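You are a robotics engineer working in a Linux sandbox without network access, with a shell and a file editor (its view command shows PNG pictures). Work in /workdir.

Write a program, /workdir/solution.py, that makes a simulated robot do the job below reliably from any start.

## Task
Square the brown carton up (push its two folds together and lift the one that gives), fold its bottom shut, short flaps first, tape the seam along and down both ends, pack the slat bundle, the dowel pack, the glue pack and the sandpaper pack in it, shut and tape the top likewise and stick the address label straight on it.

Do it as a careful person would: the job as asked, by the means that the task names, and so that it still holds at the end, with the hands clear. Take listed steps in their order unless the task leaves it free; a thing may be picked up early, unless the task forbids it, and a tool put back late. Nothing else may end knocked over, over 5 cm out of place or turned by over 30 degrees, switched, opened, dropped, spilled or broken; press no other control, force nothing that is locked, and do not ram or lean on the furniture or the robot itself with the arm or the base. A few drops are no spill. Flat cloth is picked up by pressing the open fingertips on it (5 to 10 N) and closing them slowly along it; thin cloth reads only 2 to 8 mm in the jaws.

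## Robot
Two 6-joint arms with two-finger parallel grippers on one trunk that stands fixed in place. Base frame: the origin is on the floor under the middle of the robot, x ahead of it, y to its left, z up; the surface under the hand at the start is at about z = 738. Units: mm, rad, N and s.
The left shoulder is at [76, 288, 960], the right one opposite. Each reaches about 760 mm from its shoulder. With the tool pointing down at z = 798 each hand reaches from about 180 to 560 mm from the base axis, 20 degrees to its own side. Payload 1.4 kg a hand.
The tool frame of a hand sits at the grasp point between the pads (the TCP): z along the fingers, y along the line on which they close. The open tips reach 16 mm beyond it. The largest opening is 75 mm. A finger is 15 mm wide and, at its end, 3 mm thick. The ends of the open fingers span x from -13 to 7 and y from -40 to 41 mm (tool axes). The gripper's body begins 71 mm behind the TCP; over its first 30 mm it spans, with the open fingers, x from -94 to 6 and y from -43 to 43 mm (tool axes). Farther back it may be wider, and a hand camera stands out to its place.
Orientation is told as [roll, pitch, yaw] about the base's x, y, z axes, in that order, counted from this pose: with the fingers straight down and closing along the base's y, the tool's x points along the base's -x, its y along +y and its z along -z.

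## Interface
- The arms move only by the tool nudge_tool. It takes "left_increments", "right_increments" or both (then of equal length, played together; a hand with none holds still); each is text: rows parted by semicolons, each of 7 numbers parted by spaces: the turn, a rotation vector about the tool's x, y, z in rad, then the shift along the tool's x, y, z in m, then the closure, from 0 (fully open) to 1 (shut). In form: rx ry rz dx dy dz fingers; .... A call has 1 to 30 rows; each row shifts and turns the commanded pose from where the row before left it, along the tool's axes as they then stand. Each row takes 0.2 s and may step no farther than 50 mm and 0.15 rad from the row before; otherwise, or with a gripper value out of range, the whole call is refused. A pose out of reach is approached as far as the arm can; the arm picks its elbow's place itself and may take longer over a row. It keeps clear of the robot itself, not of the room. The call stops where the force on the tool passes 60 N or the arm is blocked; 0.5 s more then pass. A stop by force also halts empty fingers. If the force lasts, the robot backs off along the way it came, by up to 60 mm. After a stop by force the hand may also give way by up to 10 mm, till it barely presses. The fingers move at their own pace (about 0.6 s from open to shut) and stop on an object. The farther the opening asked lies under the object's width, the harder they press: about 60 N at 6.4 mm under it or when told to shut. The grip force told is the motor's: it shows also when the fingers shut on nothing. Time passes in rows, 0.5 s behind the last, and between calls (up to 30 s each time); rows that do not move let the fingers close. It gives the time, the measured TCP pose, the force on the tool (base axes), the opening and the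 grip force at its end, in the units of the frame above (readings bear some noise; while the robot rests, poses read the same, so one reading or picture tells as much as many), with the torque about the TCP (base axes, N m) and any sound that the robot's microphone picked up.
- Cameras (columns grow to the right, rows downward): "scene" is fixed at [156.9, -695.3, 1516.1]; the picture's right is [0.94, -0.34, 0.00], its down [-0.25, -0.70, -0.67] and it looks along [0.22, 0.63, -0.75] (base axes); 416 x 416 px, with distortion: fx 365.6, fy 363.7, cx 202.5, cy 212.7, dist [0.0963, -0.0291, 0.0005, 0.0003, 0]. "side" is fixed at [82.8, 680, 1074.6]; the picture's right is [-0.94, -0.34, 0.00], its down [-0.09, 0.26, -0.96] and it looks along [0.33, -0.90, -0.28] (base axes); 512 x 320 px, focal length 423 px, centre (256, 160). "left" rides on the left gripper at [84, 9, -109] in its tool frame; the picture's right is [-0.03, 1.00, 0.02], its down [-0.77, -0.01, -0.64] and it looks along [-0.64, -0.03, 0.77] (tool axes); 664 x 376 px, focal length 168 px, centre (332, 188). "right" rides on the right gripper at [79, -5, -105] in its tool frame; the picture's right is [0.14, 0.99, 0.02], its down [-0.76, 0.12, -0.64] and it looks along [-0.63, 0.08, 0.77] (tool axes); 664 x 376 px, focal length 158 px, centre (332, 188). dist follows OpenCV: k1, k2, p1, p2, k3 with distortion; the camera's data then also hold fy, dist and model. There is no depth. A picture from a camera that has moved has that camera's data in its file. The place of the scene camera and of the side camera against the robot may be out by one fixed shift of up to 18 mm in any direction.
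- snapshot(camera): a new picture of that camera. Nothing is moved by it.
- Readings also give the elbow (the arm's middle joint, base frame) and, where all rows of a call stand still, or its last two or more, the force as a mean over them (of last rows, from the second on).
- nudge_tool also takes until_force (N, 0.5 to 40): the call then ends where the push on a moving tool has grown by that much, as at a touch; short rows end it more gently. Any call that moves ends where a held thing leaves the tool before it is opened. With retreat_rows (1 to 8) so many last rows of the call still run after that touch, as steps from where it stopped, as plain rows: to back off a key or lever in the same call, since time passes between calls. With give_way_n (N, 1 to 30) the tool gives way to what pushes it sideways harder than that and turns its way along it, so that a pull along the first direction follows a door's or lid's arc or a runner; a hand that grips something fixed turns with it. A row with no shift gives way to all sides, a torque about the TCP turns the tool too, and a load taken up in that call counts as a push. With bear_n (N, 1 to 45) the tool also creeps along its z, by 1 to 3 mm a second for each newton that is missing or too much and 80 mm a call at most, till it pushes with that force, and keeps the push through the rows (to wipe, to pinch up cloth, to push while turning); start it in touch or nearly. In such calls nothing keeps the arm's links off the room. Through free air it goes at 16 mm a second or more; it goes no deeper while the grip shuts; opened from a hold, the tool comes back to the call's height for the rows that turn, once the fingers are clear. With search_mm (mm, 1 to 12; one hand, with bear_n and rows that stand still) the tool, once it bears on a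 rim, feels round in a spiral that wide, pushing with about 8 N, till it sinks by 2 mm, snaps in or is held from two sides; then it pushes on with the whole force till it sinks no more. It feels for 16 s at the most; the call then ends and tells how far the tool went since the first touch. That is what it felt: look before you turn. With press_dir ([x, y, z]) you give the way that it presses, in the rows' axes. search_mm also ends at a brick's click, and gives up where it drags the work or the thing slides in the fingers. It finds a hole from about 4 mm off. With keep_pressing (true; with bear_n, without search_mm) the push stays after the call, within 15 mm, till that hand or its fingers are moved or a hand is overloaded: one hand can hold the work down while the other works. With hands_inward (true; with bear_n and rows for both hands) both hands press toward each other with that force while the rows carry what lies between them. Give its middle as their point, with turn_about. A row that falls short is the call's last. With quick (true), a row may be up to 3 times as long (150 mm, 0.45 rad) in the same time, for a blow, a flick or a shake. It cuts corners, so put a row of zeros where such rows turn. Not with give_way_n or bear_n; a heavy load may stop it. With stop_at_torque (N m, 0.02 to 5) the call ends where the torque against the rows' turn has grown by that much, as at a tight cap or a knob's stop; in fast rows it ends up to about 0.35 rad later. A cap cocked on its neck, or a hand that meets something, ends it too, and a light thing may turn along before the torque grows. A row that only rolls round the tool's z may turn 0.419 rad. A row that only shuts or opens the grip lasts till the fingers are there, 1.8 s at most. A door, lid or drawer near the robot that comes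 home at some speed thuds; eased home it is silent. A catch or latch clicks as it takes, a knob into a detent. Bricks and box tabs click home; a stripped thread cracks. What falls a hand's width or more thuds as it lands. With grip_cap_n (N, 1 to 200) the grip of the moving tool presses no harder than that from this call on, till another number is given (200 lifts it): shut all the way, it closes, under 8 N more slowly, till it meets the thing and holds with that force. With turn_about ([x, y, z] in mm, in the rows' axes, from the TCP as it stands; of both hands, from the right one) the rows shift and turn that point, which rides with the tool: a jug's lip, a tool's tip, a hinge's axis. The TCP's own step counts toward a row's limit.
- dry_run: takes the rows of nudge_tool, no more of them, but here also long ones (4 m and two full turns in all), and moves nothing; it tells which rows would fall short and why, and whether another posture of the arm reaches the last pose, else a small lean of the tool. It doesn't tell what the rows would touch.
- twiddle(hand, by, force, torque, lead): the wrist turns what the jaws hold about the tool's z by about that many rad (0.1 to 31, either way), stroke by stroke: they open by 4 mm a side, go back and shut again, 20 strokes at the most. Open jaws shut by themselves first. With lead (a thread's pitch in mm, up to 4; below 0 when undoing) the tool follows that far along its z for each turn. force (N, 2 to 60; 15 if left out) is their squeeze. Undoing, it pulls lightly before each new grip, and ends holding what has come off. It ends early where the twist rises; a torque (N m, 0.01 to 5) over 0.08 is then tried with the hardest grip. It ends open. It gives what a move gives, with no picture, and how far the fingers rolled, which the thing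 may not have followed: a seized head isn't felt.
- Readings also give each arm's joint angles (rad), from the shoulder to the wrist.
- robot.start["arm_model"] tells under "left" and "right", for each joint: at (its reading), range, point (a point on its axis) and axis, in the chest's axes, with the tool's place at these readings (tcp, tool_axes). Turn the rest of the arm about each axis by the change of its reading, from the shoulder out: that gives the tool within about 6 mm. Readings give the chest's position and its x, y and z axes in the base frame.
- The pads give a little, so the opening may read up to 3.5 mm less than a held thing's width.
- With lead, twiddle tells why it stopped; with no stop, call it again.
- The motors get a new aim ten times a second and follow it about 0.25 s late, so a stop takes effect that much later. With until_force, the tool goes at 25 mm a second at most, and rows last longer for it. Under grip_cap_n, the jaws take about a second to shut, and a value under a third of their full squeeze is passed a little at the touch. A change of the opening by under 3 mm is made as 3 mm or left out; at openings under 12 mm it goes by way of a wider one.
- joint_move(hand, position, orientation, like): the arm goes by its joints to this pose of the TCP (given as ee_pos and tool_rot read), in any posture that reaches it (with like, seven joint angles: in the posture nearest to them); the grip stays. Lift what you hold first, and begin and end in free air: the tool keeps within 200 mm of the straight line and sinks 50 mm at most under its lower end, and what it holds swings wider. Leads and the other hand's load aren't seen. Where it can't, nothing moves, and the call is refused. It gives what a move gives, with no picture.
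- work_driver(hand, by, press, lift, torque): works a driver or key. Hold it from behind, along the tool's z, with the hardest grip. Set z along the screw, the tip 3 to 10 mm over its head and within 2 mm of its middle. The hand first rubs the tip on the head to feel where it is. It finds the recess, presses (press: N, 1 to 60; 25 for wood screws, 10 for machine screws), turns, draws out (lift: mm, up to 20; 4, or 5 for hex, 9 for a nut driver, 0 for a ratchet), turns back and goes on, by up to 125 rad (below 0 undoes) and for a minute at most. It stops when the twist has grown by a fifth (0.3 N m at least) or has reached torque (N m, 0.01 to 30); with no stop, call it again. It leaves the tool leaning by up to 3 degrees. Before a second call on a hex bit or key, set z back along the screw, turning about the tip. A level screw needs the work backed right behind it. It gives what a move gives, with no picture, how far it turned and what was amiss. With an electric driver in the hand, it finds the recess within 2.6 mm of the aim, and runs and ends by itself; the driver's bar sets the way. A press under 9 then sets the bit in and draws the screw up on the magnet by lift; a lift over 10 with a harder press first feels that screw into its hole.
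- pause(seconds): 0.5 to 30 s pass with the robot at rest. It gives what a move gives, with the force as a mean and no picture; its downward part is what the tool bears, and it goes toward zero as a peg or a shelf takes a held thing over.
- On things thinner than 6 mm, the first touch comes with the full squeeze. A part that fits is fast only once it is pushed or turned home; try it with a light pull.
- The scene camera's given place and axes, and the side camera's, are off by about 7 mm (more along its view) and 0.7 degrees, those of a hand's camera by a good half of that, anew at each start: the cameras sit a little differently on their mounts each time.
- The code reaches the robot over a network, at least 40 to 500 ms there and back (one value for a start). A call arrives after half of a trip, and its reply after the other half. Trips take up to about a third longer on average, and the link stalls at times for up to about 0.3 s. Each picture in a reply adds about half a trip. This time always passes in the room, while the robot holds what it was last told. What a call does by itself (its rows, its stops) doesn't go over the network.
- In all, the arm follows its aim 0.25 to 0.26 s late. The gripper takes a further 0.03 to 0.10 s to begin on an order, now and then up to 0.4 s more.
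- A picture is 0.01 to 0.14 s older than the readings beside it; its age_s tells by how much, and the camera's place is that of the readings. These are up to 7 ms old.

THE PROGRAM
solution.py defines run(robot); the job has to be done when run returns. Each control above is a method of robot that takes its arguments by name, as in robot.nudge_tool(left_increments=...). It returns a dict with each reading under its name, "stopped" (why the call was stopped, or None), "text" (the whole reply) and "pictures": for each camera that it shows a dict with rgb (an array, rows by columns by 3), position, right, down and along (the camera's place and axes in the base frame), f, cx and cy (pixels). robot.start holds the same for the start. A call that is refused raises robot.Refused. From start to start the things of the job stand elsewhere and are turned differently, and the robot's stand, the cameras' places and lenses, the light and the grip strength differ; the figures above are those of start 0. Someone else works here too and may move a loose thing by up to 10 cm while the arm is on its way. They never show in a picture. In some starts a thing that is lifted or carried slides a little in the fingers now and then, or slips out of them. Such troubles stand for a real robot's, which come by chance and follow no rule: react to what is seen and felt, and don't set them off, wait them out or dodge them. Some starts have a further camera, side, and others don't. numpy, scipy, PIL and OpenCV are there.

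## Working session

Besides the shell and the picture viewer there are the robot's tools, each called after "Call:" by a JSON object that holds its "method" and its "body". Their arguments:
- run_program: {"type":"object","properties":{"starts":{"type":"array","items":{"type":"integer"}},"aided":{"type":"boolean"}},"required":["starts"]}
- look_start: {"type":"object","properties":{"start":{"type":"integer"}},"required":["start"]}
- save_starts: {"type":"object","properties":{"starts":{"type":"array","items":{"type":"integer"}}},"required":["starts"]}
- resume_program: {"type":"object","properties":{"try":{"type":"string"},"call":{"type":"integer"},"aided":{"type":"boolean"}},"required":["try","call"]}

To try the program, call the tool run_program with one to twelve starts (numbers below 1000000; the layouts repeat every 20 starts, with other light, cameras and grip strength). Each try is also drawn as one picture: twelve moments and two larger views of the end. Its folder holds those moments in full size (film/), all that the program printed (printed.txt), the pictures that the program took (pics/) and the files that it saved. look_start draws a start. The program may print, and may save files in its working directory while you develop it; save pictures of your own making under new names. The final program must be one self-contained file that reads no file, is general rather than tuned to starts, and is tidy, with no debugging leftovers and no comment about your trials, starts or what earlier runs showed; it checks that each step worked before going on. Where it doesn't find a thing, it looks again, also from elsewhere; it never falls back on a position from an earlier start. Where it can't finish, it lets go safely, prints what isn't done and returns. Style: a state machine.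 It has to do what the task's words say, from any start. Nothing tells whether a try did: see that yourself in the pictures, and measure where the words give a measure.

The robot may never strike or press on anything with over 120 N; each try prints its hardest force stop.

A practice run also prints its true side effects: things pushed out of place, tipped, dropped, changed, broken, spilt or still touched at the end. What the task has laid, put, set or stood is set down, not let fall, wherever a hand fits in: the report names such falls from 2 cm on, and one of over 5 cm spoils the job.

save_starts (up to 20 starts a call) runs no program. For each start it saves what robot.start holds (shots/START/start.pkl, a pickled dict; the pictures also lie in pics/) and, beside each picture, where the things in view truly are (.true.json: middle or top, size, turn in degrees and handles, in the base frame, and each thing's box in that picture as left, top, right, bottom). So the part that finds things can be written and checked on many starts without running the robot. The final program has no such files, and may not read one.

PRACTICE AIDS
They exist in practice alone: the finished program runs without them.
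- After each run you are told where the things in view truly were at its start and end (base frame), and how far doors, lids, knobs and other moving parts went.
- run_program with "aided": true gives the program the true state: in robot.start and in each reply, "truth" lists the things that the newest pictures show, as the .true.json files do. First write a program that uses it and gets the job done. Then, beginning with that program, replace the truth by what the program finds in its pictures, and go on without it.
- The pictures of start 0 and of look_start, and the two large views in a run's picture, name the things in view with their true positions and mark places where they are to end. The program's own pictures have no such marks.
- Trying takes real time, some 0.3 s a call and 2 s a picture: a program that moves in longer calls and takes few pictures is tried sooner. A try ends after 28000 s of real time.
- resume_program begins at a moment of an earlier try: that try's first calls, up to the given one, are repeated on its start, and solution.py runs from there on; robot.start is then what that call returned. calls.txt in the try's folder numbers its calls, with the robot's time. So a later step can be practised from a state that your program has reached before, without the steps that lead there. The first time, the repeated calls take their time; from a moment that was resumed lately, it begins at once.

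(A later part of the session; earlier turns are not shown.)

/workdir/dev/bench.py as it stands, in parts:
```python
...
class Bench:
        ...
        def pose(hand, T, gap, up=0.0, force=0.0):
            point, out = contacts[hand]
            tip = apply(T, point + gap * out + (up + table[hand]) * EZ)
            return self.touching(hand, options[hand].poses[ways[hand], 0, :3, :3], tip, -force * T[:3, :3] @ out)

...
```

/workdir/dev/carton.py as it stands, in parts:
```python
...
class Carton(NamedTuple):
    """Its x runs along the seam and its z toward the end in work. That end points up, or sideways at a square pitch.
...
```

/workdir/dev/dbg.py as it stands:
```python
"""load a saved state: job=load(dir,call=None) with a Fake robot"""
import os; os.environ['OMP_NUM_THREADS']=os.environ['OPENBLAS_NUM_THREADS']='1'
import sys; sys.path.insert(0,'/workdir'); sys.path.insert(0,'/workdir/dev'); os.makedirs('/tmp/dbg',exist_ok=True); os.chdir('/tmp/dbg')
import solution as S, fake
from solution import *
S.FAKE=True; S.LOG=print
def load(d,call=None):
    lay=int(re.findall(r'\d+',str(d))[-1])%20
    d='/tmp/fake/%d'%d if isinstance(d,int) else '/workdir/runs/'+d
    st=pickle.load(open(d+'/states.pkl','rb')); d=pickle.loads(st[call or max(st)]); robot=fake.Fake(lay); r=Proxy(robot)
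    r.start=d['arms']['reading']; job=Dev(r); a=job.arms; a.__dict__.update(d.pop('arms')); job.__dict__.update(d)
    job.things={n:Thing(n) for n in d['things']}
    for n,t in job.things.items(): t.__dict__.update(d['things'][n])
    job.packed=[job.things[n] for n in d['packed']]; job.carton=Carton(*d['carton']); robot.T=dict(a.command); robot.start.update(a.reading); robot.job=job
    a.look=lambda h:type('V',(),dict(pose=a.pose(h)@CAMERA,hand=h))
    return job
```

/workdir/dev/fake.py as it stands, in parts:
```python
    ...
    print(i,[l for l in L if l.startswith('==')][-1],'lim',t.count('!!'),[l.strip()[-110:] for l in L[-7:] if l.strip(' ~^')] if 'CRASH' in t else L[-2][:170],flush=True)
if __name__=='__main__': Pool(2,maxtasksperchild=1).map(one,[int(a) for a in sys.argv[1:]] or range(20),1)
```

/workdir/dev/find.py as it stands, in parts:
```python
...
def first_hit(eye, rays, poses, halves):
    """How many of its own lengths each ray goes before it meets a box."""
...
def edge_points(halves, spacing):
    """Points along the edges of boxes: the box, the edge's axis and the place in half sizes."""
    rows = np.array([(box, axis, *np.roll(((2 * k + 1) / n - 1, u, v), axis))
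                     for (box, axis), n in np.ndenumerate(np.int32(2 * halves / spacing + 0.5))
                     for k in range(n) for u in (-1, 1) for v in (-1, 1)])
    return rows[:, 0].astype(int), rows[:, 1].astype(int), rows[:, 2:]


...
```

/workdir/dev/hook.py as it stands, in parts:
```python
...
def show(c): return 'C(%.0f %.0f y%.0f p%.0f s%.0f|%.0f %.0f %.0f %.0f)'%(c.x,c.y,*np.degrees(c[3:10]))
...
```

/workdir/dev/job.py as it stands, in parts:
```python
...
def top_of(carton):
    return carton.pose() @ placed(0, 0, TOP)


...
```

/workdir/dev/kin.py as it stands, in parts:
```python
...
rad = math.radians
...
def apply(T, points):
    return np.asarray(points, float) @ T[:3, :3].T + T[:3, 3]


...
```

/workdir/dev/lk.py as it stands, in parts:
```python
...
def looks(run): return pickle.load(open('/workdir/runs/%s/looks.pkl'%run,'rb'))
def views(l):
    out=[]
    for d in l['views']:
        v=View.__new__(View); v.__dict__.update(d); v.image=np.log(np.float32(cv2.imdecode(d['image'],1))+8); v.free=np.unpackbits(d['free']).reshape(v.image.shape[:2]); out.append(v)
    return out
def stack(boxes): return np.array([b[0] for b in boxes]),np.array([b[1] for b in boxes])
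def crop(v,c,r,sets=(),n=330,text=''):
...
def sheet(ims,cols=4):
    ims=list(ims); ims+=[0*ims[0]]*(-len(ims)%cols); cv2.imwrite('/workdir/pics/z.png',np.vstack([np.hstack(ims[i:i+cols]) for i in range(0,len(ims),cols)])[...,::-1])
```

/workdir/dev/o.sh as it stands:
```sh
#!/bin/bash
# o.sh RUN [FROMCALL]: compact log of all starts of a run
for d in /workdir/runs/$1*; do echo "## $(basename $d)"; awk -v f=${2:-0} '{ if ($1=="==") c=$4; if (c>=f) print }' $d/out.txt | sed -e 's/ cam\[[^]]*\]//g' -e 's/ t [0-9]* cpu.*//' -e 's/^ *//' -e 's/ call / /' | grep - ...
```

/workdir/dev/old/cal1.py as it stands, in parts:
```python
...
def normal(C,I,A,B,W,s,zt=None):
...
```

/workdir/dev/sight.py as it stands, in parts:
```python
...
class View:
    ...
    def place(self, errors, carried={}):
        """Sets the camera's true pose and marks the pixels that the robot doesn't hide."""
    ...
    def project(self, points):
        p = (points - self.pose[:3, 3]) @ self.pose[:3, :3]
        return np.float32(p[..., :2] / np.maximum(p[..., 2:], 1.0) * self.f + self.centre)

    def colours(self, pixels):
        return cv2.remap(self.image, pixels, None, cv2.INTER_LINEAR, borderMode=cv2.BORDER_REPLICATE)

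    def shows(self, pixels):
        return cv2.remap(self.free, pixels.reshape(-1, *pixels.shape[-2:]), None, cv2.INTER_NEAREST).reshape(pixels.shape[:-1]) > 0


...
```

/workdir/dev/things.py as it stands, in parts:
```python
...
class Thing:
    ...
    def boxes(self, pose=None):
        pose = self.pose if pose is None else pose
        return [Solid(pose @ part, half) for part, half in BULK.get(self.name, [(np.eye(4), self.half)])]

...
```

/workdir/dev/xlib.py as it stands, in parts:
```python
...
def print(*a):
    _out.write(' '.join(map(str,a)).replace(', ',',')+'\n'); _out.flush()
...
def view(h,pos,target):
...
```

```bash
cd /workdir/dev; ./o.sh 059 | grep -v -e '^== stand_up' -e 'plan ' | cut -c1-130
```

```text
## 059_start26
== survey 0
found tape 2/0.29 labe 5/0.56 dowe 2/0.48 sand 5/0.48 slat 3/0.40 glue 3/0.41 floor err 3.3
== choose_places 32
floor 733.8 C(414 -38 y-64 p90 s88|0 0 0 0) flat(380 100 y-80) work(370 0 y-65)
== lay_out 68
82 inspect C(382 103 y-80 p90 s88|0 0 0 0) [3, 2] 
TROUBLE 88 clear_space the sandpaper pack isn't in the hand 37 ['shift_pack', 'pick']
peek 89 C(382 103 y-80 p90 s88|0 0 0 0)  [602 136 19] [415 -103 156]
97 inspect C(382 102 y-80 p90 s88|0 0 0 0) [] 
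100 see sandp 1 True (624 130 y82) d25 err [-2 -1 0] fit 0.49/0.48
104 see sandp 2 True (624 130 y82) d25 err [-2 -1 0] fit 0.45/0.48
TROUBLE 104 clear_space the sandpaper pack has moved 37 ['shift_pack', 'pick', 'check_on']
peek 105 C(382 102 y-80 p90 s88|0 0 0 0)  [624 223 106] [271 -99 107]
111 inspect C(382 102 y-80 p90 s88|0 0 0 0) [] 
122 see sandp 2 True (565 185 y91) d25 err [-2 2 0] fit 0.45/0.48
== square 122
152 inspect C(376 122 y-80 p90 s43|0 0 0 0) [] 
167 inspect C(366 145 y-81 p90 s72|0 0 0 0) [] 
== square 167
181 inspect C(366 145 y-81 p90 s74|0 0 0 0) [] 
== square 181
195 inspect C(366 145 y-81 p90 s74|0 0 0 0) [] 
== square 195
209 inspect C(366 145 y-81 p90 s74|0 0 0 0) [] 
== square 209
223 inspect C(366 145 y-81 p90 s74|0 0 0 0) [] 
== square 223
237 inspect C(366 145 y-81 p90 s75|0 0 0 0) [0] 
== square 237
251 inspect C(366 145 y-81 p90 s75|0 0 0 0) [0] 
== square 251
265 inspect C(366 145 y-81 p90 s75|0 0 0 0) [0] 
== square 265
279 inspect C(366 145 y-81 p90 s75|0 0 0 0) [0] 
== square 279
293 inspect C(366 145 y-81 p90 s75|0 0 0 0) [0] 
== square 293
307 inspect C(366 145 y-81 p90 s75|0 0 0 0) [0] 
== square 307
TROUBLE 317 square the right fingers have slipped off the fold 30 ['open_folds', 'raise_to']
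peek 318 C(363 158 y-81 p90 s52|0 0 0 0)  [337 344 -2] [384 -4 69]
324 inspect C(365 173 y-81 p90 s58|0 0 0 0) [] 
== square 324
>> 333 right hand out of reach, approached as far as the arm can: row 2 (row 2: the arm can't take that pose from this posture; sh
TROUBLE 333 square the move ended early: out of reach 30 ['push_over', 'move', 'play', 'play']
peek 334 C(365 171 y-81 p90 s63|0 0 0 0)  [318 497 61] [358 192 96]
## 059_start28
== survey 0
found tape 3/0.32 labe 2/0.57 dowe 3/0.42 sand 2/0.46 slat 2/0.43 glue 2/0.27 floor err 0.3
== choose_places 32
floor 748.2 C(377 -130 y-96 p90 s88|0 0 0 0) flat(380 0 y-90) work(370 0 y-65)
== lay_out 56
70 inspect C(383 3 y-89 p90 s88|0 0 0 0) [] 
79 see sandp 2 True (551 -289 y96) d13 err [-3 0 0] fit 0.40/0.46
== square 79
>> 84 the right forearm leant on something, up to 6 N
>> 85 the right forearm leant on something, up to 7 N
110 inspect C(386 32 y-87 p90 s42|0 0 0 0) [3] 
125 inspect C(386 55 y-85 p90 s-3|0 0 0 0) [3] 
== square 125
140 inspect C(380 27 y-64 p0 s9|0 -5 0 0) [] 
153 inspect C(375 8 y-64 p0 s8|0 -5 0 -1) [] 
== fold_short 153
peek 165 C(375 12 y-64 p0 s8|48 -5 0 -1)  [192 125 257] [405 -63 226]
172 inspect C(375 11 y-64 p0 s8|26 -5 0 -1) [] 
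== fold_short 172
peek 184 C(375 14 y-64 p0 s7|25 -5 47 -4)  [388 247 224] [372 88 229]
191 inspect C(374 12 y-65 p0 s7|25 -5 25 -2) [] 
== fold_short 191
peek 201 C(378 6 y-65 p0 s2|25 -5 120 -2)  [342 75 171] [432 -108 170]
207 inspect C(374 11 y-65 p0 s2|25 -5 72 -2) [] 
== fold_short 207
peek 214 C(377 14 y-65 p0 s2|113 -6 72 -1)  [319 130 169] [412 -56 172]
220 inspect C(374 13 y-65 p0 s2|67 -6 72 -1) [] 
== fold_short 220
peek 227 C(375 13 y-65 p0 s2|160 -6 151 1)  [334 102 152] [419 -76 148]
233 inspect C(375 8 y-63 p0 s0|97 -6 91 1) [] 
== fold_short 233
== fold_long 233
peek 243 C(378 9 y-63 p0 s0|96 -6 91 74)  [321 77 206] [451 -134 343]
250 inspect C(378 9 y-63 p0 s0|96 -6 91 41) [] 
== fold_long 250
peek 260 C(381 11 y-63 p0 s1|96 48 91 41)  [374 106 233] [452 -138 345]
267 inspect C(381 11 y-63 p0 s1|96 25 91 41) [] 
== fold_long 267
peek 276 C(378 8 y-62 p0 s2|96 78 91 41)  [416 24 200] [296 -34 173]
282 inspect C(377 8 y-63 p0 s2|96 45 91 41) [] 
== fold_long 282
peek 289 C(379 9 y-63 p0 s2|96 45 91 90)  [463 50 171] [347 -4 192]
295 inspect C(379 9 y-63 p0 s2|96 45 91 53) [] 
== fold_long 295
== ready_gun 295
== ready_gun 310
== tape 314
roll (165, -65, 45, 0, 0) [165 0 -60] 0
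roll (140, -65, 45, 0, 0) [141 2 -62] -1
roll (137, -65, 45, -5, 0) [139 1 -59] -2
>> 335 heard: rip
roll (137, -32, 45, -5, 0) [138 -7 -37] 2
>> 336 heard: rip
roll (137, 0, 45, -5, 0) [133 4 6] 0
roll (143, 12, 45, 0, 0) [139 0 13] 0
roll (140, 36, 45, 0, 0) [138 2 42] -2
roll (112, 36, 40, 0, 0) [110 1 40] -2
roll (112, 13, 40, 0, -4) [113 -7 12] 2
>> 341 heard: rip
roll (70, 13, 40, 0, -4) [76 -3 13] 4
>> 342 heard: rip
roll (25, 13, 40, 0, -4) [33 0 14] 4
>> 343 heard: rip
roll (-20, 13, 40, 0, -4) [-10 1 14] 4
roll (-15, 50, 40, 0, 0) [-18 6 54] 0
peek 345 C(379 9 y-62 p0 s2|90 88 91 90)  [324 106 194] [401 21 436]
>> 347 heard: snap
356 inspect C(380 8 y-63 p0 s2|96 88 91 90) [] 
== turn_round 356
369 inspect C(368 -1 y32 p0 s2|96 88 91 90) [] 
== turn_round 369
380 inspect C(371 -3 y120 p0 s2|96 88 91 90) [] 
== turn_round 380
== ready_gun 380
== tape 384
roll (165, -65, 45, 0, 0) [166 1 -60] 0
roll (140, -65, 45, 0, 0) [143 2 -61] -2
roll (137, -65, 45, -5, 0) [139 0 -61] -2
>> 403 heard: rip
roll (137, -32, 45, -5, 0) [140 -7 -38] 2
>> 404 heard: rip
roll (137, 0, 45, -5, 0) [124 7 9] -2
roll (143, 12, 45, 0, 0) [142 0 14] -2
roll (140, 36, 45, 0, 0) [141 1 41] -2
roll (112, 36, 40, 0, 0) [113 1 41] -3
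roll (112, 13, 40, 0, -4) [115 -6 12] 1
>> 409 heard: rip
roll (70, 13, 40, 0, -4) [78 -5 13] 4
>> 410 heard: rip
roll (25, 13, 40, 0, -4) [35 2 13] 3
>> 411 heard: rip
roll (-20, 13, 40, 0, -4) [-7 0 14] 3
roll (-15, 50, 40, 0, 0) [-17 5 58] 0
peek 413 C(369 -4 y-60 p0 s2|91 90 96 88)  [303 99 189] [387 6 440]
>> 415 heard: snap
424 inspect C(373 -7 y-60 p0 s2|91 90 96 88) [] 
== tip_over 424
441 inspect C(363 -15 y-63 p90 s-2|1 1 0 0) [3] 
457 inspect C(375 2 y-65 p0 s-2|1 -4 0 0) [] 
== pack 457
>> 468 the left forearm leant on something, up to 5 N
>> 470 the left forearm leant on something, up to 6 N
== pack 471
== pack 487
== pack 502
521 inspect C(377 3 y-65 p0 s-2|0 -4 0 -1) [] 
== pack 521
== fold_short 521
peek 532 C(377 3 y-66 p0 s-2|49 -4 0 -1)  [487 179 183] [418 -63 144]
539 inspect C(377 4 y-66 p0 s-2|26 -4 0 -1) [] 
== pack 539
== fold_short 539
peek 549 C(380 3 y-65 p0 s-2|26 -4 47 -1)  [487 179 183] [358 79 145]
556 inspect C(381 3 y-65 p0 s-2|26 -4 25 -1) [] 
== pack 556
== fold_short 556
peek 565 C(381 4 y-65 p0 s-2|26 -4 113 -1)  [358 69 90] [436 -115 83]
571 inspect C(381 4 y-65 p0 s-2|26 -4 67 -1) [] 
== pack 571
== fold_short 571
peek 578 C(381 3 y-65 p0 s-2|119 -4 67 -1)  [326 129 86] [406 -63 85]
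584 inspect C(381 3 y-65 p0 s-2|71 -4 67 -1) [] 
== pack 584
== fold_short 584
== fold_long 584
peek 598 C(379 1 y-66 p0 s-2|89 -4 85 46)  [306 64 150] [322 40 230]
605 inspect C(380 2 y-66 p0 s-2|89 -4 78 23) [] 
== fold_long 605
peek 615 C(375 -8 y-62 p0 s0|82 18 82 16)  [390 97 176] [439 -102 190]
622 inspect C(372 -16 y-59 p0 s0|82 7 82 17) [] 
== fold_long 622
peek 636 C(376 -17 y-59 p0 s0|87 5 87 47)  [294 41 147] [321 22 232]
643 inspect C(378 -16 y-59 p0 s0|84 5 84 25) [] 
== fold_long 643
peek 653 C(380 -16 y-59 p0 s0|87 49 87 24)  [367 78 150] [456 -95 164]
660 inspect C(380 -16 y-59 p0 s0|84 25 84 24) [] 
== fold_long 660
peek 669 C(387 -10 y-63 p0 s0|90 25 90 90)  [468 37 86] [352 -30 113]
675 inspect C(390 -9 y-63 p0 s0|87 25 87 51) [] 
== fold_long 675
peek 682 C(387 -10 y-63 p0 s0|87 34 87 51)  [468 21 121] [306 -54 91]
688 inspect C(386 -10 y-61 p0 s0|87 26 87 51) [] 
== fold_long 688
peek 695 C(386 -10 y-61 p0 s0|89 84 89 51)  [421 11 116] [307 -57 92]
701 inspect C(386 -10 y-61 p0 s0|87 49 87 51) [] 
== fold_long 701
== ready_gun 701
== tape 705
roll (165, -65, 45, 0, 0) [168 4 -57] -2
roll (140, -65, 45, 0, 0) [142 1 -63] -3
>> 724 heard: rip
roll (137, -65, 45, -5, 0) [138 0 -61] -3
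>> 725 heard: snap, rip
roll (137, -32, 45, -5, 0) [139 -5 -37] 0
>> 726 heard: rip
roll (137, 0, 45, -5, 0) [139 -4 -7] 2
roll (143, 12, 45, 0, 0) [143 7 15] -2
roll (140, 36, 45, 0, 0) [141 1 37] -3
roll (112, 36, 40, 0, 0) [111 3 41] -4
>> 730 heard: rip
roll (112, 13, 40, 0, -4) [113 -7 11] 0
>> 731 heard: rip
roll (70, 13, 40, 0, -4) [78 -2 11] 2
>> 732 heard: rip
roll (25, 13, 40, 0, -4) [36 0 12] 2
>> 733 heard: rip
roll (-20, 13, 40, 0, -4) [-8 0 13] 2
roll (-15, 50, 40, 0, 0) [-17 4 49] -1
peek 735 C(385 -11 y-61 p0 s0|90 90 90 90)  [331 94 106] [403 0 347]
>> 737 heard: snap
746 inspect C(385 -11 y-61 p0 s0|90 90 90 90) [] 
== turn_round 746
759 inspect C(370 4 y27 p0 s0|90 90 90 90) [] 
== turn_round 759
771 inspect C(379 5 y118 p0 s0|90 90 90 90) [] 
== turn_round 771
== ready_gun 771
== tape 775
roll (165, -65, 45, 0, 0) [169 3 -61] -2
roll (140, -65, 45, 0, 0) [142 0 -66] -2
>> 794 heard: rip
roll (137, -65, 45, -5, 0) [109 -3 -63] 0
roll (137, -32, 45, -5, 0) [109 -7 -36] 4
roll (137, 0, 45, -5, 0) [109 -2 -5] 5
roll (143, 12, 45, 0, 0) [142 6 7] 1
>> 798 heard: snap
roll (140, 36, 45, 0, 0) [141 5 34] -2
roll (112, 36, 40, 0, 0) [112 3 38] -4
roll (112, 13, 40, 0, -4) [113 -36 -20] 18
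roll (70, 13, 40, 0, -4) [111 -25 -28] 20
>> 802 heard: rip
roll (25, 13, 40, 0, -4) [108 -27 -27] 20
roll (-20, 13, 40, 0, -4) [104 -36 -24] 20
>> 804 heard: rip, snap
roll (-15, 50, 40, 0, 0) [-13 22 47] 7
peek 805 C(354 36 y-62 p0 s0|90 90 90 90)  [276 152 68] [416 22 344]
816 inspect C(380 4 y-63 p0 s0|90 90 90 90) [] 
== return_gun 816
== return_gun 832
== stick_label 836
label [55 50 50 49]
peek 845 C(380 4 y-63 p0 s0|90 90 90 90)  [381 126 187] [487 -400 74] {'centre': [556.0, -415.0, 823.0], 'yaw': -98.0, 'tilt': 0, 
peek 848 C(380 4 y-63 p0 s0|90 90 90 90)  [381 126 187] [519 -411 85] {'centre': [560.0, -418.0, 835.0], 'yaw': -101.0, 'tilt': 6,
peek 851 C(380 4 y-63 p0 s0|90 90 90 90)  [381 126 187] [512 -410 176] {'centre': [543.0, -412.0, 899.0], 'yaw': -101.0, 'tilt': 4
peek 857 C(380 4 y-63 p0 s0|90 90 90 90)  [378 107 176] [436 -17 194] {'centre': [433.0, -8.0, 903.0], 'yaw': 23.0, 'tilt': 76, 'f
peek 861 C(381 5 y-63 p0 s0|90 90 90 90)  [378 107 176] [439 -10 124] {'centre': [435.0, -2.0, 876.0], 'yaw': 24.0, 'tilt': 86, 'f
peek 867 C(382 5 y-63 p0 s0|90 90 90 90)  [409 53 108] [442 -40 113] {'centre': [430.0, -1.0, 869.0], 'yaw': 19.0, 'tilt': 28, 'fo
877 inspect C(381 1 y-64 p0 s0|90 90 90 90) [] 
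DONE
## 059_start31
== survey 0
found tape 3/0.34 labe 5/0.37 dowe 2/0.41 sand 1/0.51 slat 3/0.22 glue 1/0.28 floor err 0.7
== choose_places 32
floor 744.8 C(380 -212 y-73 p90 s88|0 0 0 0) flat(380 0 y-90) work(370 0 y-65)
== lay_out 69
84 inspect C(380 5 y-89 p90 s88|0 0 0 0) [3, 0] 
93 see sandp 2 True (561 173 y112) d29 err [3 1 1] fit 0.50/0.51
== square 105
136 inspect C(375 33 y-88 p90 s41|0 0 0 0) [3] 
151 inspect C(379 -21 y-86 p90 s-3|0 0 0 0) [3] 
== square 151
167 inspect C(365 -2 y-65 p0 s-1|0 -4 0 0) [] 
== fold_short 167
peek 179 C(368 -1 y-65 p0 s-1|0 -4 47 0)  [403 235 227] [348 73 231]
186 inspect C(369 -1 y-64 p0 s-1|0 -4 25 0) [] 
== fold_short 186
peek 196 C(368 -2 y-63 p0 s0|48 -4 25 0)  [403 235 227] [415 -60 227]
203 inspect C(369 -3 y-62 p0 s0|25 -4 25 0) [] 
== fold_short 203
peek 213 C(355 22 y-64 p0 s1|25 -4 112 0)  [329 66 165] [430 -118 168]
219 inspect C(356 22 y-64 p0 s1|25 -4 66 0) [] 
== fold_short 219
peek 226 C(374 -21 y-67 p0 s2|103 -4 66 0)  [297 140 167] [383 -44 165]
232 inspect C(378 -26 y-66 p0 s2|57 -4 66 0) [] 
== fold_short 232
peek 239 C(377 -27 y-66 p0 s2|155 -4 161 0)  [338 64 145] [424 -111 154]
245 inspect C(374 -27 y-68 p0 s2|100 -4 100 0) [] 
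259 inspect C(368 -9 y-66 p0 s2|98 -4 98 -1) [] 
== fold_short 259
== fold_long 259
peek 269 C(365 -10 y-66 p0 s2|94 -4 97 74)  [314 66 206] [272 -128 281]
276 inspect C(367 -9 y-66 p0 s2|94 -4 97 41) [] 
== fold_long 276
peek 286 C(368 -11 y-66 p0 s2|94 48 97 41)  [367 85 232] [270 -137 281]
293 inspect C(367 -12 y-66 p0 s2|94 25 97 41) [] 
== fold_long 293
peek 301 C(356 -16 y-65 p0 s2|94 36 97 41)  [439 9 206] [275 -57 167]
307 inspect C(351 -15 y-63 p0 s2|94 25 97 41) [] 
== fold_long 307
peek 314 C(340 -21 y-62 p0 s2|94 35 97 41)  [423 7 205] [260 -65 166]
320 inspect C(336 -18 y-60 p0 s2|94 25 97 41) [] 
333 inspect C(366 -2 y-65 p0 s2|94 25 97 41) [] 
== fold_short 333
== fold_long 333
peek 341 C(361 -5 y-65 p0 s2|94 80 97 41)  [400 10 199] [280 -45 169]
347 inspect C(361 -4 y-65 p0 s2|94 46 97 41) [] 
== fold_long 347
peek 354 C(360 -6 y-65 p0 s2|94 46 97 90)  [448 35 175] [332 -14 192]
360 inspect C(359 -6 y-65 p0 s2|94 46 97 53) [] 
== fold_long 360
== ready_gun 360
== ready_gun 376
== tape 380
383 see tape  1 True (387 -517 y71) d12 err [-1 -1 2] fit 0.35/0.34
roll (165, -65, 45, 0, 0) [165 3 -59] -2
roll (140, -65, 45, 0, 0) [142 4 -59] -4
roll (137, -65, 45, -5, 0) [122 -1 -60] -4
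roll (137, -32, 45, -5, 0) [122 -8 -38] 1
roll (137, 0, 45, -5, 0) [114 1 6] 0
roll (143, 12, 45, 0, 0) [140 1 12] -1
roll (140, 36, 45, 0, 0) [141 2 38] -2
roll (112, 36, 40, 0, 0) [114 1 36] -3
roll (112, 13, 40, 0, -4) [121 -32 -18] 16
>> 405 heard: rip
roll (70, 13, 40, 0, -4) [118 -27 -29] 20
roll (25, 13, 40, 0, -4) [113 -29 -28] 20
roll (-20, 13, 40, 0, -4) [107 -32 -24] 20
>> 408 heard: rip
roll (-15, 50, 40, 0, 0) [87 -8 32] 20
peek 409 C(340 13 y-66 p0 s1|93 62 97 56)  [259 149 149] [411 -53 410]
>> 411 heard: snap
419 inspect C(447 44 y-34 p0 s2|93 37 96 52) [] 
TROUBLE 419 tape the tape hasn't stuck 18 []
peek 420 C(447 44 y-34 p0 s2|93 37 96 52)  [255 133 272] [445 -166 268]
426 inspect C(447 44 y-34 p0 s2|93 37 96 52) [] 
== tape 426
TROUBLE 440 tape the carton has moved 18 ['glance']
peek 441 C(460 52 y-38 p0 s2|93 46 96 53)  [339 111 181] [637 -56 354]
453 inspect C(460 52 y-38 p0 s2|93 46 96 53) [] 
== tape 453
roll (165, -65, 45, 0, 0) [166 1 -70] -1
roll (140, -65, 45, 0, 0) [141 1 -69] -1
roll (137, -65, 45, -5, 0) [120 -3 -71] 1
roll (137, -32, 45, -5, 0) [119 -5 -49] 4
roll (137, 0, 45, -5, 0) [118 -1 -12] 5
roll (143, 12, 45, 0, 0) [141 8 15] 0
roll (140, 36, 45, 0, 0) [137 3 32] -1
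roll (112, 36, 40, 0, 0) [113 0 33] -2
roll (112, 13, 40, 0, -4) [117 -19 -17] 10
>> 477 heard: rip
roll (70, 13, 40, 0, -4) [117 -15 -23] 19
roll (25, 13, 40, 0, -4) [107 -9 -18] 20
>> 479 heard: rip
roll (-20, 13, 40, 0, -4) [96 -14 -15] 20
roll (-15, 50, 40, 0, 0) [59 28 68] 3
peek 481 C(448 70 y-30 p0 s0|93 59 96 57) TILT 17  [300 165 140] [522 47 450]
>> 483 heard: snap
492 inspect C(456 49 y-39 p0 s1|93 39 96 52) [] 
TROUBLE 492 tape the tape hasn't stuck 18 []
peek 493 C(456 49 y-39 p0 s1|93 39 96 52)  [370 194 307] [432 -135 179]
```

View /workdir/runs/059_start28/film.png

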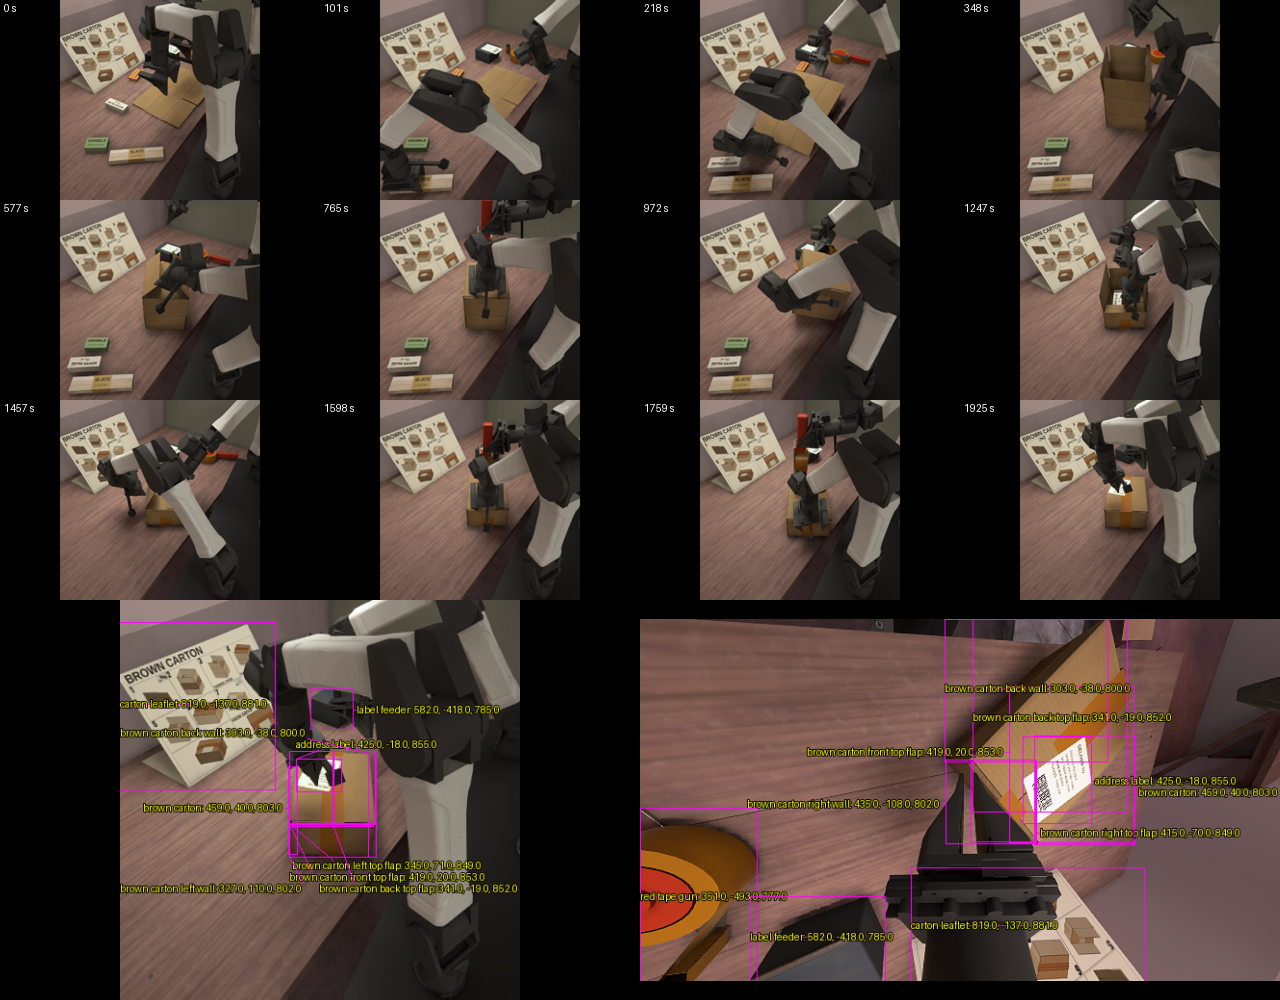

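```bash
cd /workdir/runs; grep 'peek 8[4-7]' 059_start28/out.txt | sed 's/C(.*)//'; ls 059_start28/pics/*.png | tail -22 | xargs -n1 basename | tr '\n' ' '; ls 059_start28/film | tail -4
```

```text
     peek 845   [381 126 187] [487 -400 74] {'centre': [556.0, -415.0, 823.0], 'yaw': -98.0, 'tilt': 0, 'foot_top_z': [822.0, 824.0]}
     peek 848   [381 126 187] [519 -411 85] {'centre': [560.0, -418.0, 835.0], 'yaw': -101.0, 'tilt': 6, 'foot_top_z': [823.0, 847.0]}
     peek 851   [381 126 187] [512 -410 176] {'centre': [543.0, -412.0, 899.0], 'yaw': -101.0, 'tilt': 44, 'foot_top_z': [857.0, 940.0]}
     peek 857   [378 107 176] [436 -17 194] {'centre': [433.0, -8.0, 903.0], 'yaw': 23.0, 'tilt': 76, 'foot_top_z': [855.0, 952.0]}
     peek 861   [378 107 176] [439 -10 124] {'centre': [435.0, -2.0, 876.0], 'yaw': 24.0, 'tilt': 86, 'foot_top_z': [854.0, 899.0]}
     peek 867   [409 53 108] [442 -40 113] {'centre': [430.0, -1.0, 869.0], 'yaw': 19.0, 'tilt': 28, 'foot_top_z': [858.0, 881.0]}
872_right.png 876_right.png 886_right.png 888_right.png 890_right.png 892_right.png 896_right.png 898_left.png 901_right.png 903_right.png 904_scene.png 908_left.png 909_right.png 910_side.png 912_side.png 913_left.png 914_right.png 918_side.png 919_left.png 920_right.png 928_left.png 930_right.png 08_1457s.png
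09_1598s.png
10_1759s.png
11_1925s.png
```

```bash
cd /workdir/dev; cat > tp.py <<'EOF'
"""tp.py RUN call... : top and both end walls of the shut carton, unrolled"""
from lk import *
def unrolled(vs,c):
    T=top_of(c); s,y=np.meshgrid(np.arange(-225,225.),np.arange(-92,92.))
    P=apply(T,np.stack([np.clip(s,-124,124),y,-np.maximum(np.abs(s)-124,0)],-1).reshape(-1,3)).reshape(*s.shape,3); N=np.where((np.abs(s)>124)[...,None],np.sign(s)[...,None]*T[:3,0],T[:3,2])
    best=np.zeros(s.shape); im=np.zeros((*s.shape,3))
    for v in vs:
        d=v.pose[:3,3]-P; px=v.project(P); w=(d*N).sum(-1)/np.linalg.norm(d,axis=-1)*v.shows(px); im[w>best]=np.exp(v.colours(px))[w>best]-8; best=np.maximum(best,w)
    return np.uint8(255*(im.clip(0,255)/255)**.75)
if __name__=='__main__':
    ims=[]
    for a in sys.argv[1:]:
        if 'start' in a: L=looks(a); continue
        l=[l for l in L if l['call']==int(a) and l['who']=='inspect'][0]; im=unrolled(views(l),Carton(*l['truth'])); cv2.putText(im,a,(3,14),0,.45,(255,255,0),1); ims.append(im)
    sheet(ims,3)
EOF
python3 tp.py 059_start28 356 369 380 424 759 816
```

```text
(no output)
```

View /workdir/pics/z.png

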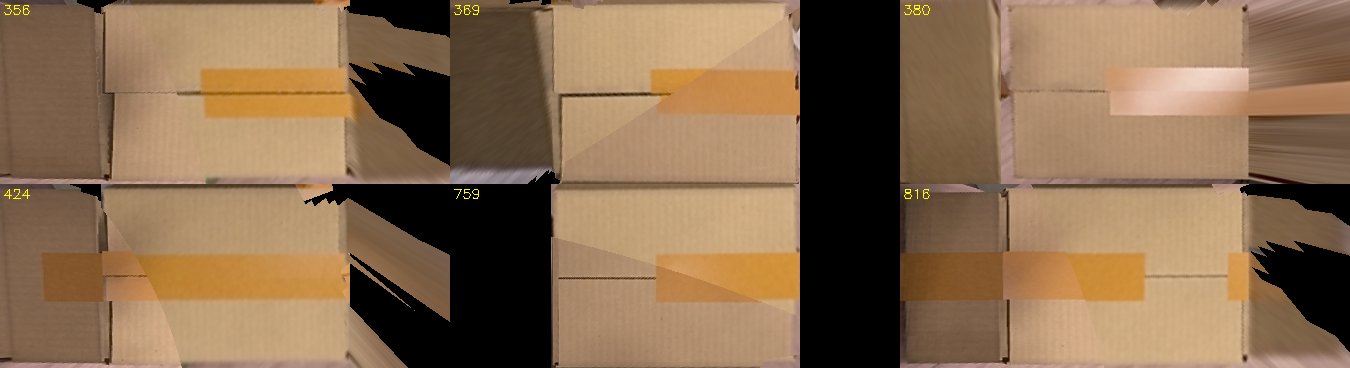

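```bash
cd /workdir/dev; cat > cd.py <<'EOF'
"""carton data: ALL = list of (run, look)"""
from lk import *
RUNS=[os.path.basename(os.path.dirname(f)) for f in sorted(glob.glob('/workdir/runs/*/looks.pkl'))]
def carton_looks(run): return [l for l in looks(run) if l['who'] in('inspect','glance') and l.get('truth')]
if __name__=='__main__':
    print([(r,len(carton_looks(r)),sum(l['who']=='survey' for l in looks(r))) for r in RUNS])
    rng=np.random.default_rng(1); ims=[]
    for r in ('057_start21','057_start22','057_start4','059_start28','059_start31','059_start26'):
        L=carton_looks(r)
        for k,i in enumerate(rng.choice(len(L),2,replace=False)):
            l=L[i]; c=Carton(*l['truth'])
            for v in views(l)[:2]: ims.append(crop(v,c.pose()[:3,3],260,[],n=220,text=r[9:]+' '+l['who'][:2]+' '+l['state'][:9]))
    sheet(ims,6)
EOF
python3 cd.py
```

```text
[('051_start0', 2, 0), ('052_start0', 17, 0), ('053_start0', 14, 0), ('054_start0', 3, 0), ('055_start0', 5, 0), ('055_start1', 18, 0), ('055_start2', 1, 0), ('056_start20', 12, 3), ('056_start21', 14, 1), ('056_start22', 8, 1), ('057_start21', 28, 1), ('057_start22', 26, 1), ('057_start4', 32, 1), ('058_start10', 0, 1), ('058_start6', 0, 1), ('059_start26', 31, 1), ('059_start28', 81, 1), ('059_start31', 44, 1)]
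```

View /workdir/pics/z.png

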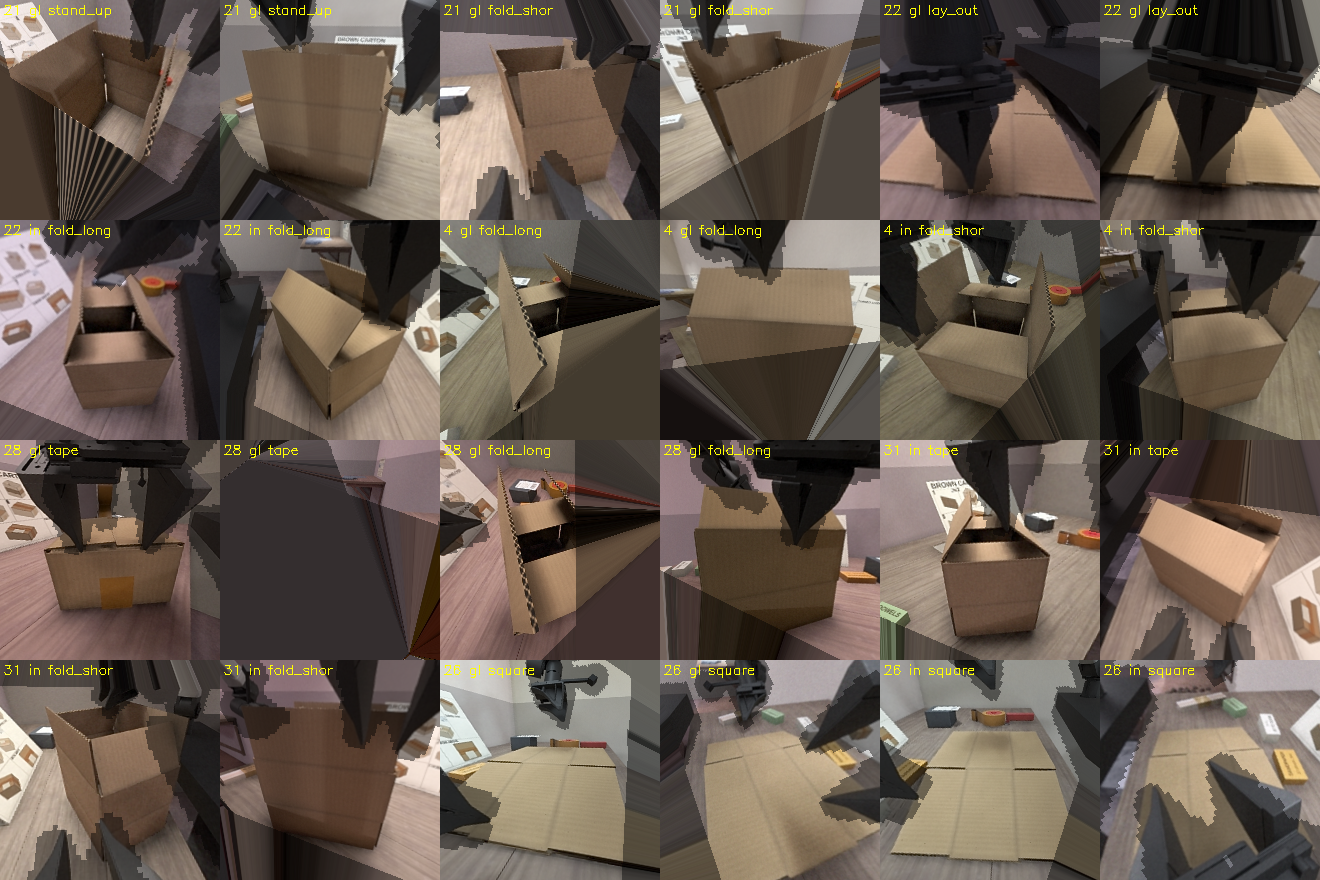

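```bash
cd /workdir/dev; cat > /tmp/a.py <<'EOF'
import sys; sys.path.insert(0,'/workdir/dev')
from cd import *
rng=np.random.default_rng(1); ims=[]
for r in ('057_start21','057_start22','057_start4','059_start28','059_start31','059_start26'):
    L=carton_looks(r)
    for k,i in enumerate(rng.choice(len(L),2,replace=False)):
        l=L[i]; c=Carton(*l['truth'])
        for v in views(l)[:2]:
            I=np.log(cv2.GaussianBlur(np.exp(v.image)-8,(0,0),.8)+1); ch=I@np.float32((.25,.75,-1)); lo,hi=np.percentile(ch[(v.free>0)&(I.mean(-1)>3.5)],(5,97))
            g=np.uint8(np.clip((ch-lo)/(hi-lo)*.85,0,1)*255); v.image=np.log(np.float32(cv2.applyColorMap(g,cv2.COLORMAP_TURBO)[...,::-1])+8)
            ims.append(crop(v,c.pose()[:3,3],260,[(c.boxes(),(255,255,255))],n=220,text='%.2f %.2f'%(lo,hi)))
sheet(ims,6)
EOF
python3 /tmp/a.py
```

```text
(no output)
```

View /workdir/pics/z.png

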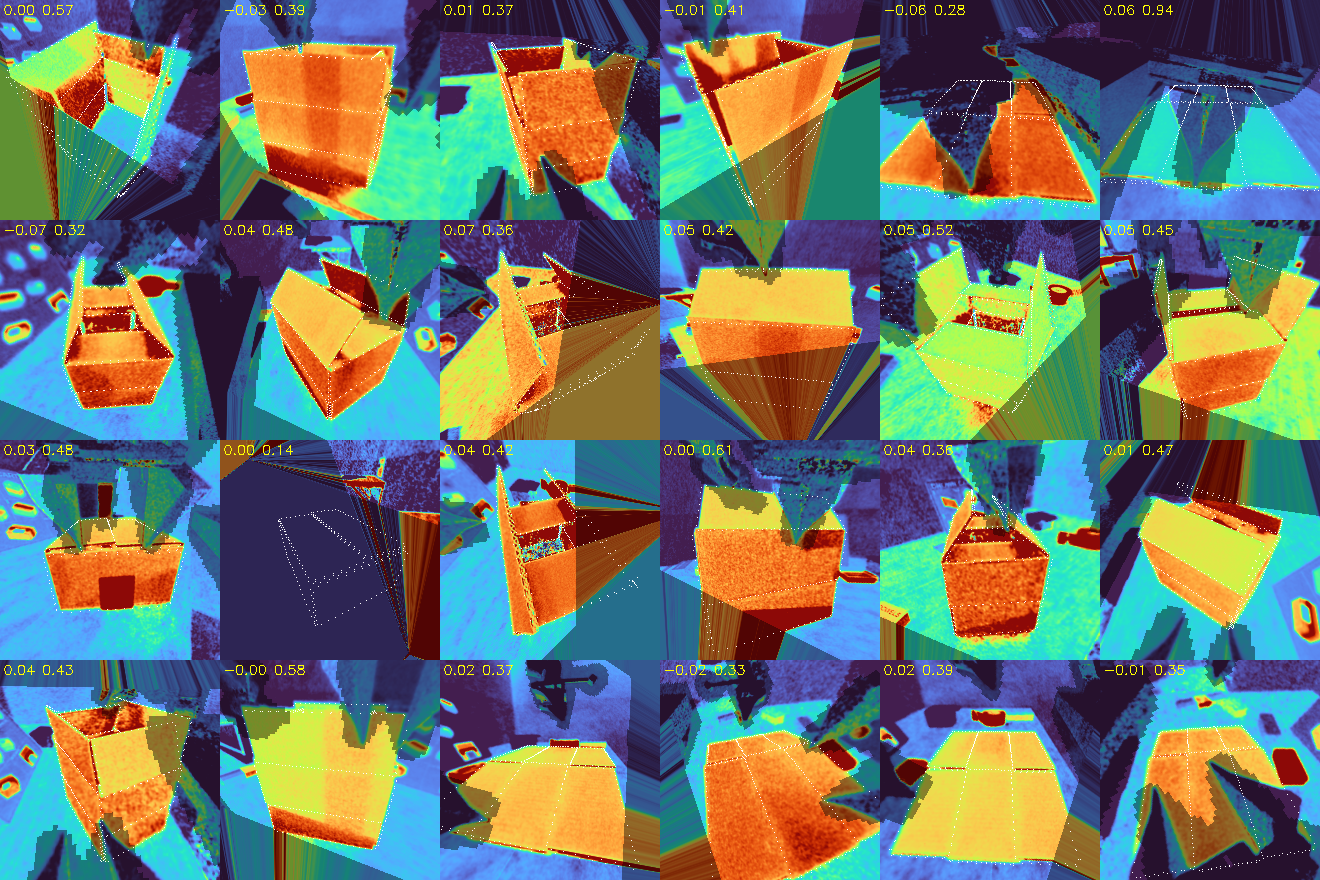

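```bash
cd /workdir/dev; sed -n 42,62p kin.py; cat > trace.py <<'EOF'


# ---------------------------------------------------------------- following the carton's edges
CARD_TINT = np.float32((0.1, 0.9, -1))
OFFSETS = np.arange(-16, 17)
CARTON_HALVES = np.array([half for _, half in Carton(0, 0, 0, 0).boxes()])
PIECE_BOX, PIECE_AXIS, PIECE_PLACE = edge_points(CARTON_HALVES, 16)


def panels(values):
    """The poses of the walls and flaps, and the middles of the pieces of their edges, for rows of a carton's values."""
    poses = np.stack([pose for pose, _ in Carton(*np.transpose(values)).boxes()], 1)
    return poses, np.einsum("npab,pb->npa", poses[:, PIECE_BOX, :3, :3], PIECE_PLACE * CARTON_HALVES[PIECE_BOX]) + poses[:, PIECE_BOX, :3, 3]


class Trace:
    """The pieces of a carton's edges that a view shows, and the odds that each lies so many paces to the side."""

    def __init__(self, view, poses, points, pace):
        eye = view.pose[:3, 3]
        used = np.flatnonzero(view.shows(view.project(points)))
        self.used = used = used[first_hit(eye, points[used] - eye, poses, CARTON_HALVES) > 0.998]
        self.view, points, ways = view, points[used], poses[PIECE_BOX[used], :3, PIECE_AXIS[used]]
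        self.across = np.cross(points - eye, ways)
        distance = np.linalg.norm(points - eye, axis=1)
        self.weight = np.linalg.norm(self.across, axis=1) / distance
        self.across /= (self.weight * distance)[:, None]
        if not len(used):
            self.odds = np.ones((0, len(OFFSETS)))
            return
        inside = [np.isfinite(first_hit(eye, points + s * self.across - eye, poses, CARTON_HALVES)) for s in (4, -4)]
        rim = (1.0 * inside[0] - inside[1])[:, None]
        middle = view.project(points)
        along, aside = (view.project(points + way) - middle for way in (ways, self.across))
        pixels = middle[:, None] + np.float32(pace * np.arange(-19, 20))[:, None] * aside[:, None]
        colours = sum(view.colours(pixels + s * along[:, None]) for s in (-7, -3.5, 0, 3.5, 7)) / 5
        grey, card = colours.mean(-1), colours @ CARD_TINT
        sharp = np.abs(grey[:, 4:-2] - grey[:, 2:-4])
        tinted = rim * (card[:, 4:-2] + card[:, 5:-1] - card[:, 2:-4] - card[:, 1:-5]) / 2
        edge = (np.tanh(sharp / P['g']) + P['w'] * np.tanh(tinted / P['c'])).clip(0) ** P['p']
        self.odds = np.where(rim, P['f1'], P['f2']) + edge / (edge.mean(1, keepdims=True) + P['e0']) * np.where(rim, 1 - P['f1'], 1 - P['f2'])
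        self.rim = rim[:, 0] != 0


def bell(shifts, width):
    return np.exp(-0.5 * ((OFFSETS - np.reshape(shifts, (-1, 1))) / width) ** 2) / (2.507 * width)


def evidence(cartons, views, slack):
    """How strongly the views speak for each of these cartons, whose edges may be off by about slack mm; and how much of each they show."""
    pace, totals = max(slack / 2, 1.0), []
    for poses, points in zip(*panels(cartons)):
        traces = [Trace(view, poses, points, pace) for view in views]
        totals.append(np.sum([(t.weight @ np.log(t.odds @ bell(0, slack / pace)[0]), t.weight.sum()) for t in traces], 0))
    return np.transpose(totals)


def settle(carton, spread, views, paces=(3, 1.7, 1)):
    """Draws a carton's edges onto those in the views, each of which may be a little out of place."""
    spread, x = np.array(spread), np.zeros(len(carton) + 3 * len(views))
    for pace in paces:
        poses, points = panels(carton + spread * (x[:len(carton)] + 0.01 * np.eye(len(carton) + 1, len(carton), -1)))
        traces = [Trace(view, poses[0], points[0], pace) for view in views]
        slopes = np.vstack([np.c_[np.einsum("kpa,pa->pk", points[1:, t.used] - points[0, t.used], t.across) / 0.01,
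                                  np.kron(own, P['v'] * t.across)] for t, own in zip(traces, np.eye(len(views)))]) / pace
        odds, weight, first = np.vstack([t.odds for t in traces]), P['t'] * np.hstack([t.weight for t in traces]), x.copy()
        for width in np.geomspace(3.5, 1.6, 10):
            shifts = slopes @ (x - first)
            shares, misses = (odds - 0.1) * bell(shifts, width), (OFFSETS - shifts[:, None]) / width
            total = shares.sum(1) + 0.1
            pull = (shares * misses).sum(1) / total
            firmness = np.clip(1 + pull ** 2 - ((shares * misses ** 2).sum(1) + 0.1) / total, 0.25, 1)
            x += np.linalg.solve(slopes.T * (weight * firmness) @ slopes / width ** 2 + np.eye(len(x)), slopes.T @ (weight * pull) / width - x)
    return Carton(*(carton + spread * x[:len(carton)]))
P = dict(g=0.25, c=0.08, w=1.0, p=2, f1=0.2, f2=0.6, e0=0.01, v=2.0, t=0.4)
EOF
cat > t1.py <<'EOF'
"""local fit from the truth + noise: precision and basin"""
from cd import *
exec(open('/workdir/dev/trace.py').read())
from multiprocessing import Pool
USE=['052_start0','055_start1','056_start20']+[r for r in RUNS if r[:3] in('057','059')]
def one(a):
    r,noise,pp=a; P.update(pp); cv2.setNumThreads(1); rng=np.random.default_rng(0); out=[]
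    for i,l in enumerate(carton_looks(r)):
        if 'TILT' in l['note'] or i%2 and r=='059_start28' and i%3: continue
        t=Carton(*l['truth']); t=t._replace(floor=t.floor+3*(r<'058')); vs=views(l); f=rad(2 if t.pitch else 8)
        sp=np.array([12,12,1.5,.06,0,.02 if t.other_flaps else .1,f,f,f,f,0]); g=Carton(*(t+noise*sp*rng.normal(size=11))); t0=time.process_time(); c=settle(g,sp,vs)
        e=evidence([c],vs,2.5)[:,0]; d=np.array(c)-t
        out.append((l['who']=='inspect',t.pitch>0,np.hypot(*d[:2]),abs(np.degrees(d[3])),abs(np.degrees(d[5])),np.abs(np.degrees(d[6:10])).max(),e[0]/(e[1]+1),time.process_time()-t0,USE.index(r),i))
    return out
def test(noise,**pp):
    with Pool(2) as p: R=np.array(sum(p.map(one,[(r,noise,pp) for r in USE],1),[]))
    print(noise,pp,end=' ')
    for w in(1,0):
        S=R[R[:,0]==w]; print(['gl','in'][w],' '.join('%s %.1f/%.1f'%(n,*np.percentile(S[:,k],(50,90))) for n,k in(('xy',2),('yaw',3),('sh',4),('fl',5))),'bad %d/%d'%((S[:,2]>8).sum(),len(S)),'q %.2f/%.2f'%tuple(np.percentile(S[:,6],(5,50))),end=' | ')
    print('%.2fs'%R[:,7].mean()); return R
if __name__=='__main__':
    test(0); test(1)
EOF
time python3 t1.py
```

```text
def frame(p, R=np.eye(3)):
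    """4 x 4 poses from positions and rotations."""
    p, R = np.asarray(p, float), np.asarray(R, float)
    T = np.zeros(np.broadcast_shapes(p.shape[:-1], R.shape[:-2]) + (4, 4))
    T[..., :3, :3], T[..., :3, 3], T[..., 3, 3] = R, p, 1
    return T


def about(axis, angles):
    """Poses that are turned about the axis number 0, 1 or 2."""
    angles = np.asarray(angles, float)
    T = frame(np.zeros(angles.shape + (3,)))
    i, j = (axis + 1) % 3, (axis + 2) % 3
    T[..., i, i] = T[..., j, j] = np.cos(angles)
    T[..., j, i], T[..., i, j] = np.sin(angles), -np.sin(angles)
    return T


def placed(x, y, z, yaw=0.0):
    return frame(np.stack(np.broadcast_arrays(x, y, z), -1)) @ about(2, yaw)
multiprocessing.pool.RemoteTraceback: 
"""
Traceback (most recent call last):
  File "/workdir/dev/t1.py", line 11, in one
    sp=np.array([12,12,1.5,.06,0,.02 if t.other_flaps else .1,f,f,f,f,0]); g=Carton(*(t+noise*sp*rng.normal(size=11))); t0=time.process_time(); c=settle(g,sp,vs)
                                                                                                                                                  ~~~~~~^^^^^^^^^
  File "<string>", line 62, in settle
  File "<string>", line 13, in panels
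ValueError: operands could not be broadcast together with shapes (12,864,3) (864,12,3) 
"""

The above exception was the direct cause of the following exception:

Traceback (most recent call last):
  File "/workdir/dev/t1.py", line 22, in <module>
    test(0); test(1)
    ~~~~^^^
  File "/workdir/dev/t1.py", line 16, in test
    with Pool(2) as p: R=np.array(sum(p.map(one,[(r,noise,pp) for r in USE],1),[]))
                                      ~~~~~^^^^^^^^^^^^^^^^^^^^^^^^^^^^^^^^^^^
ValueError: operands could not be broadcast together with shapes (12,864,3) (864,12,3) 

real	0m0.520s
user	0m0.487s
sys	0m0.146s
```

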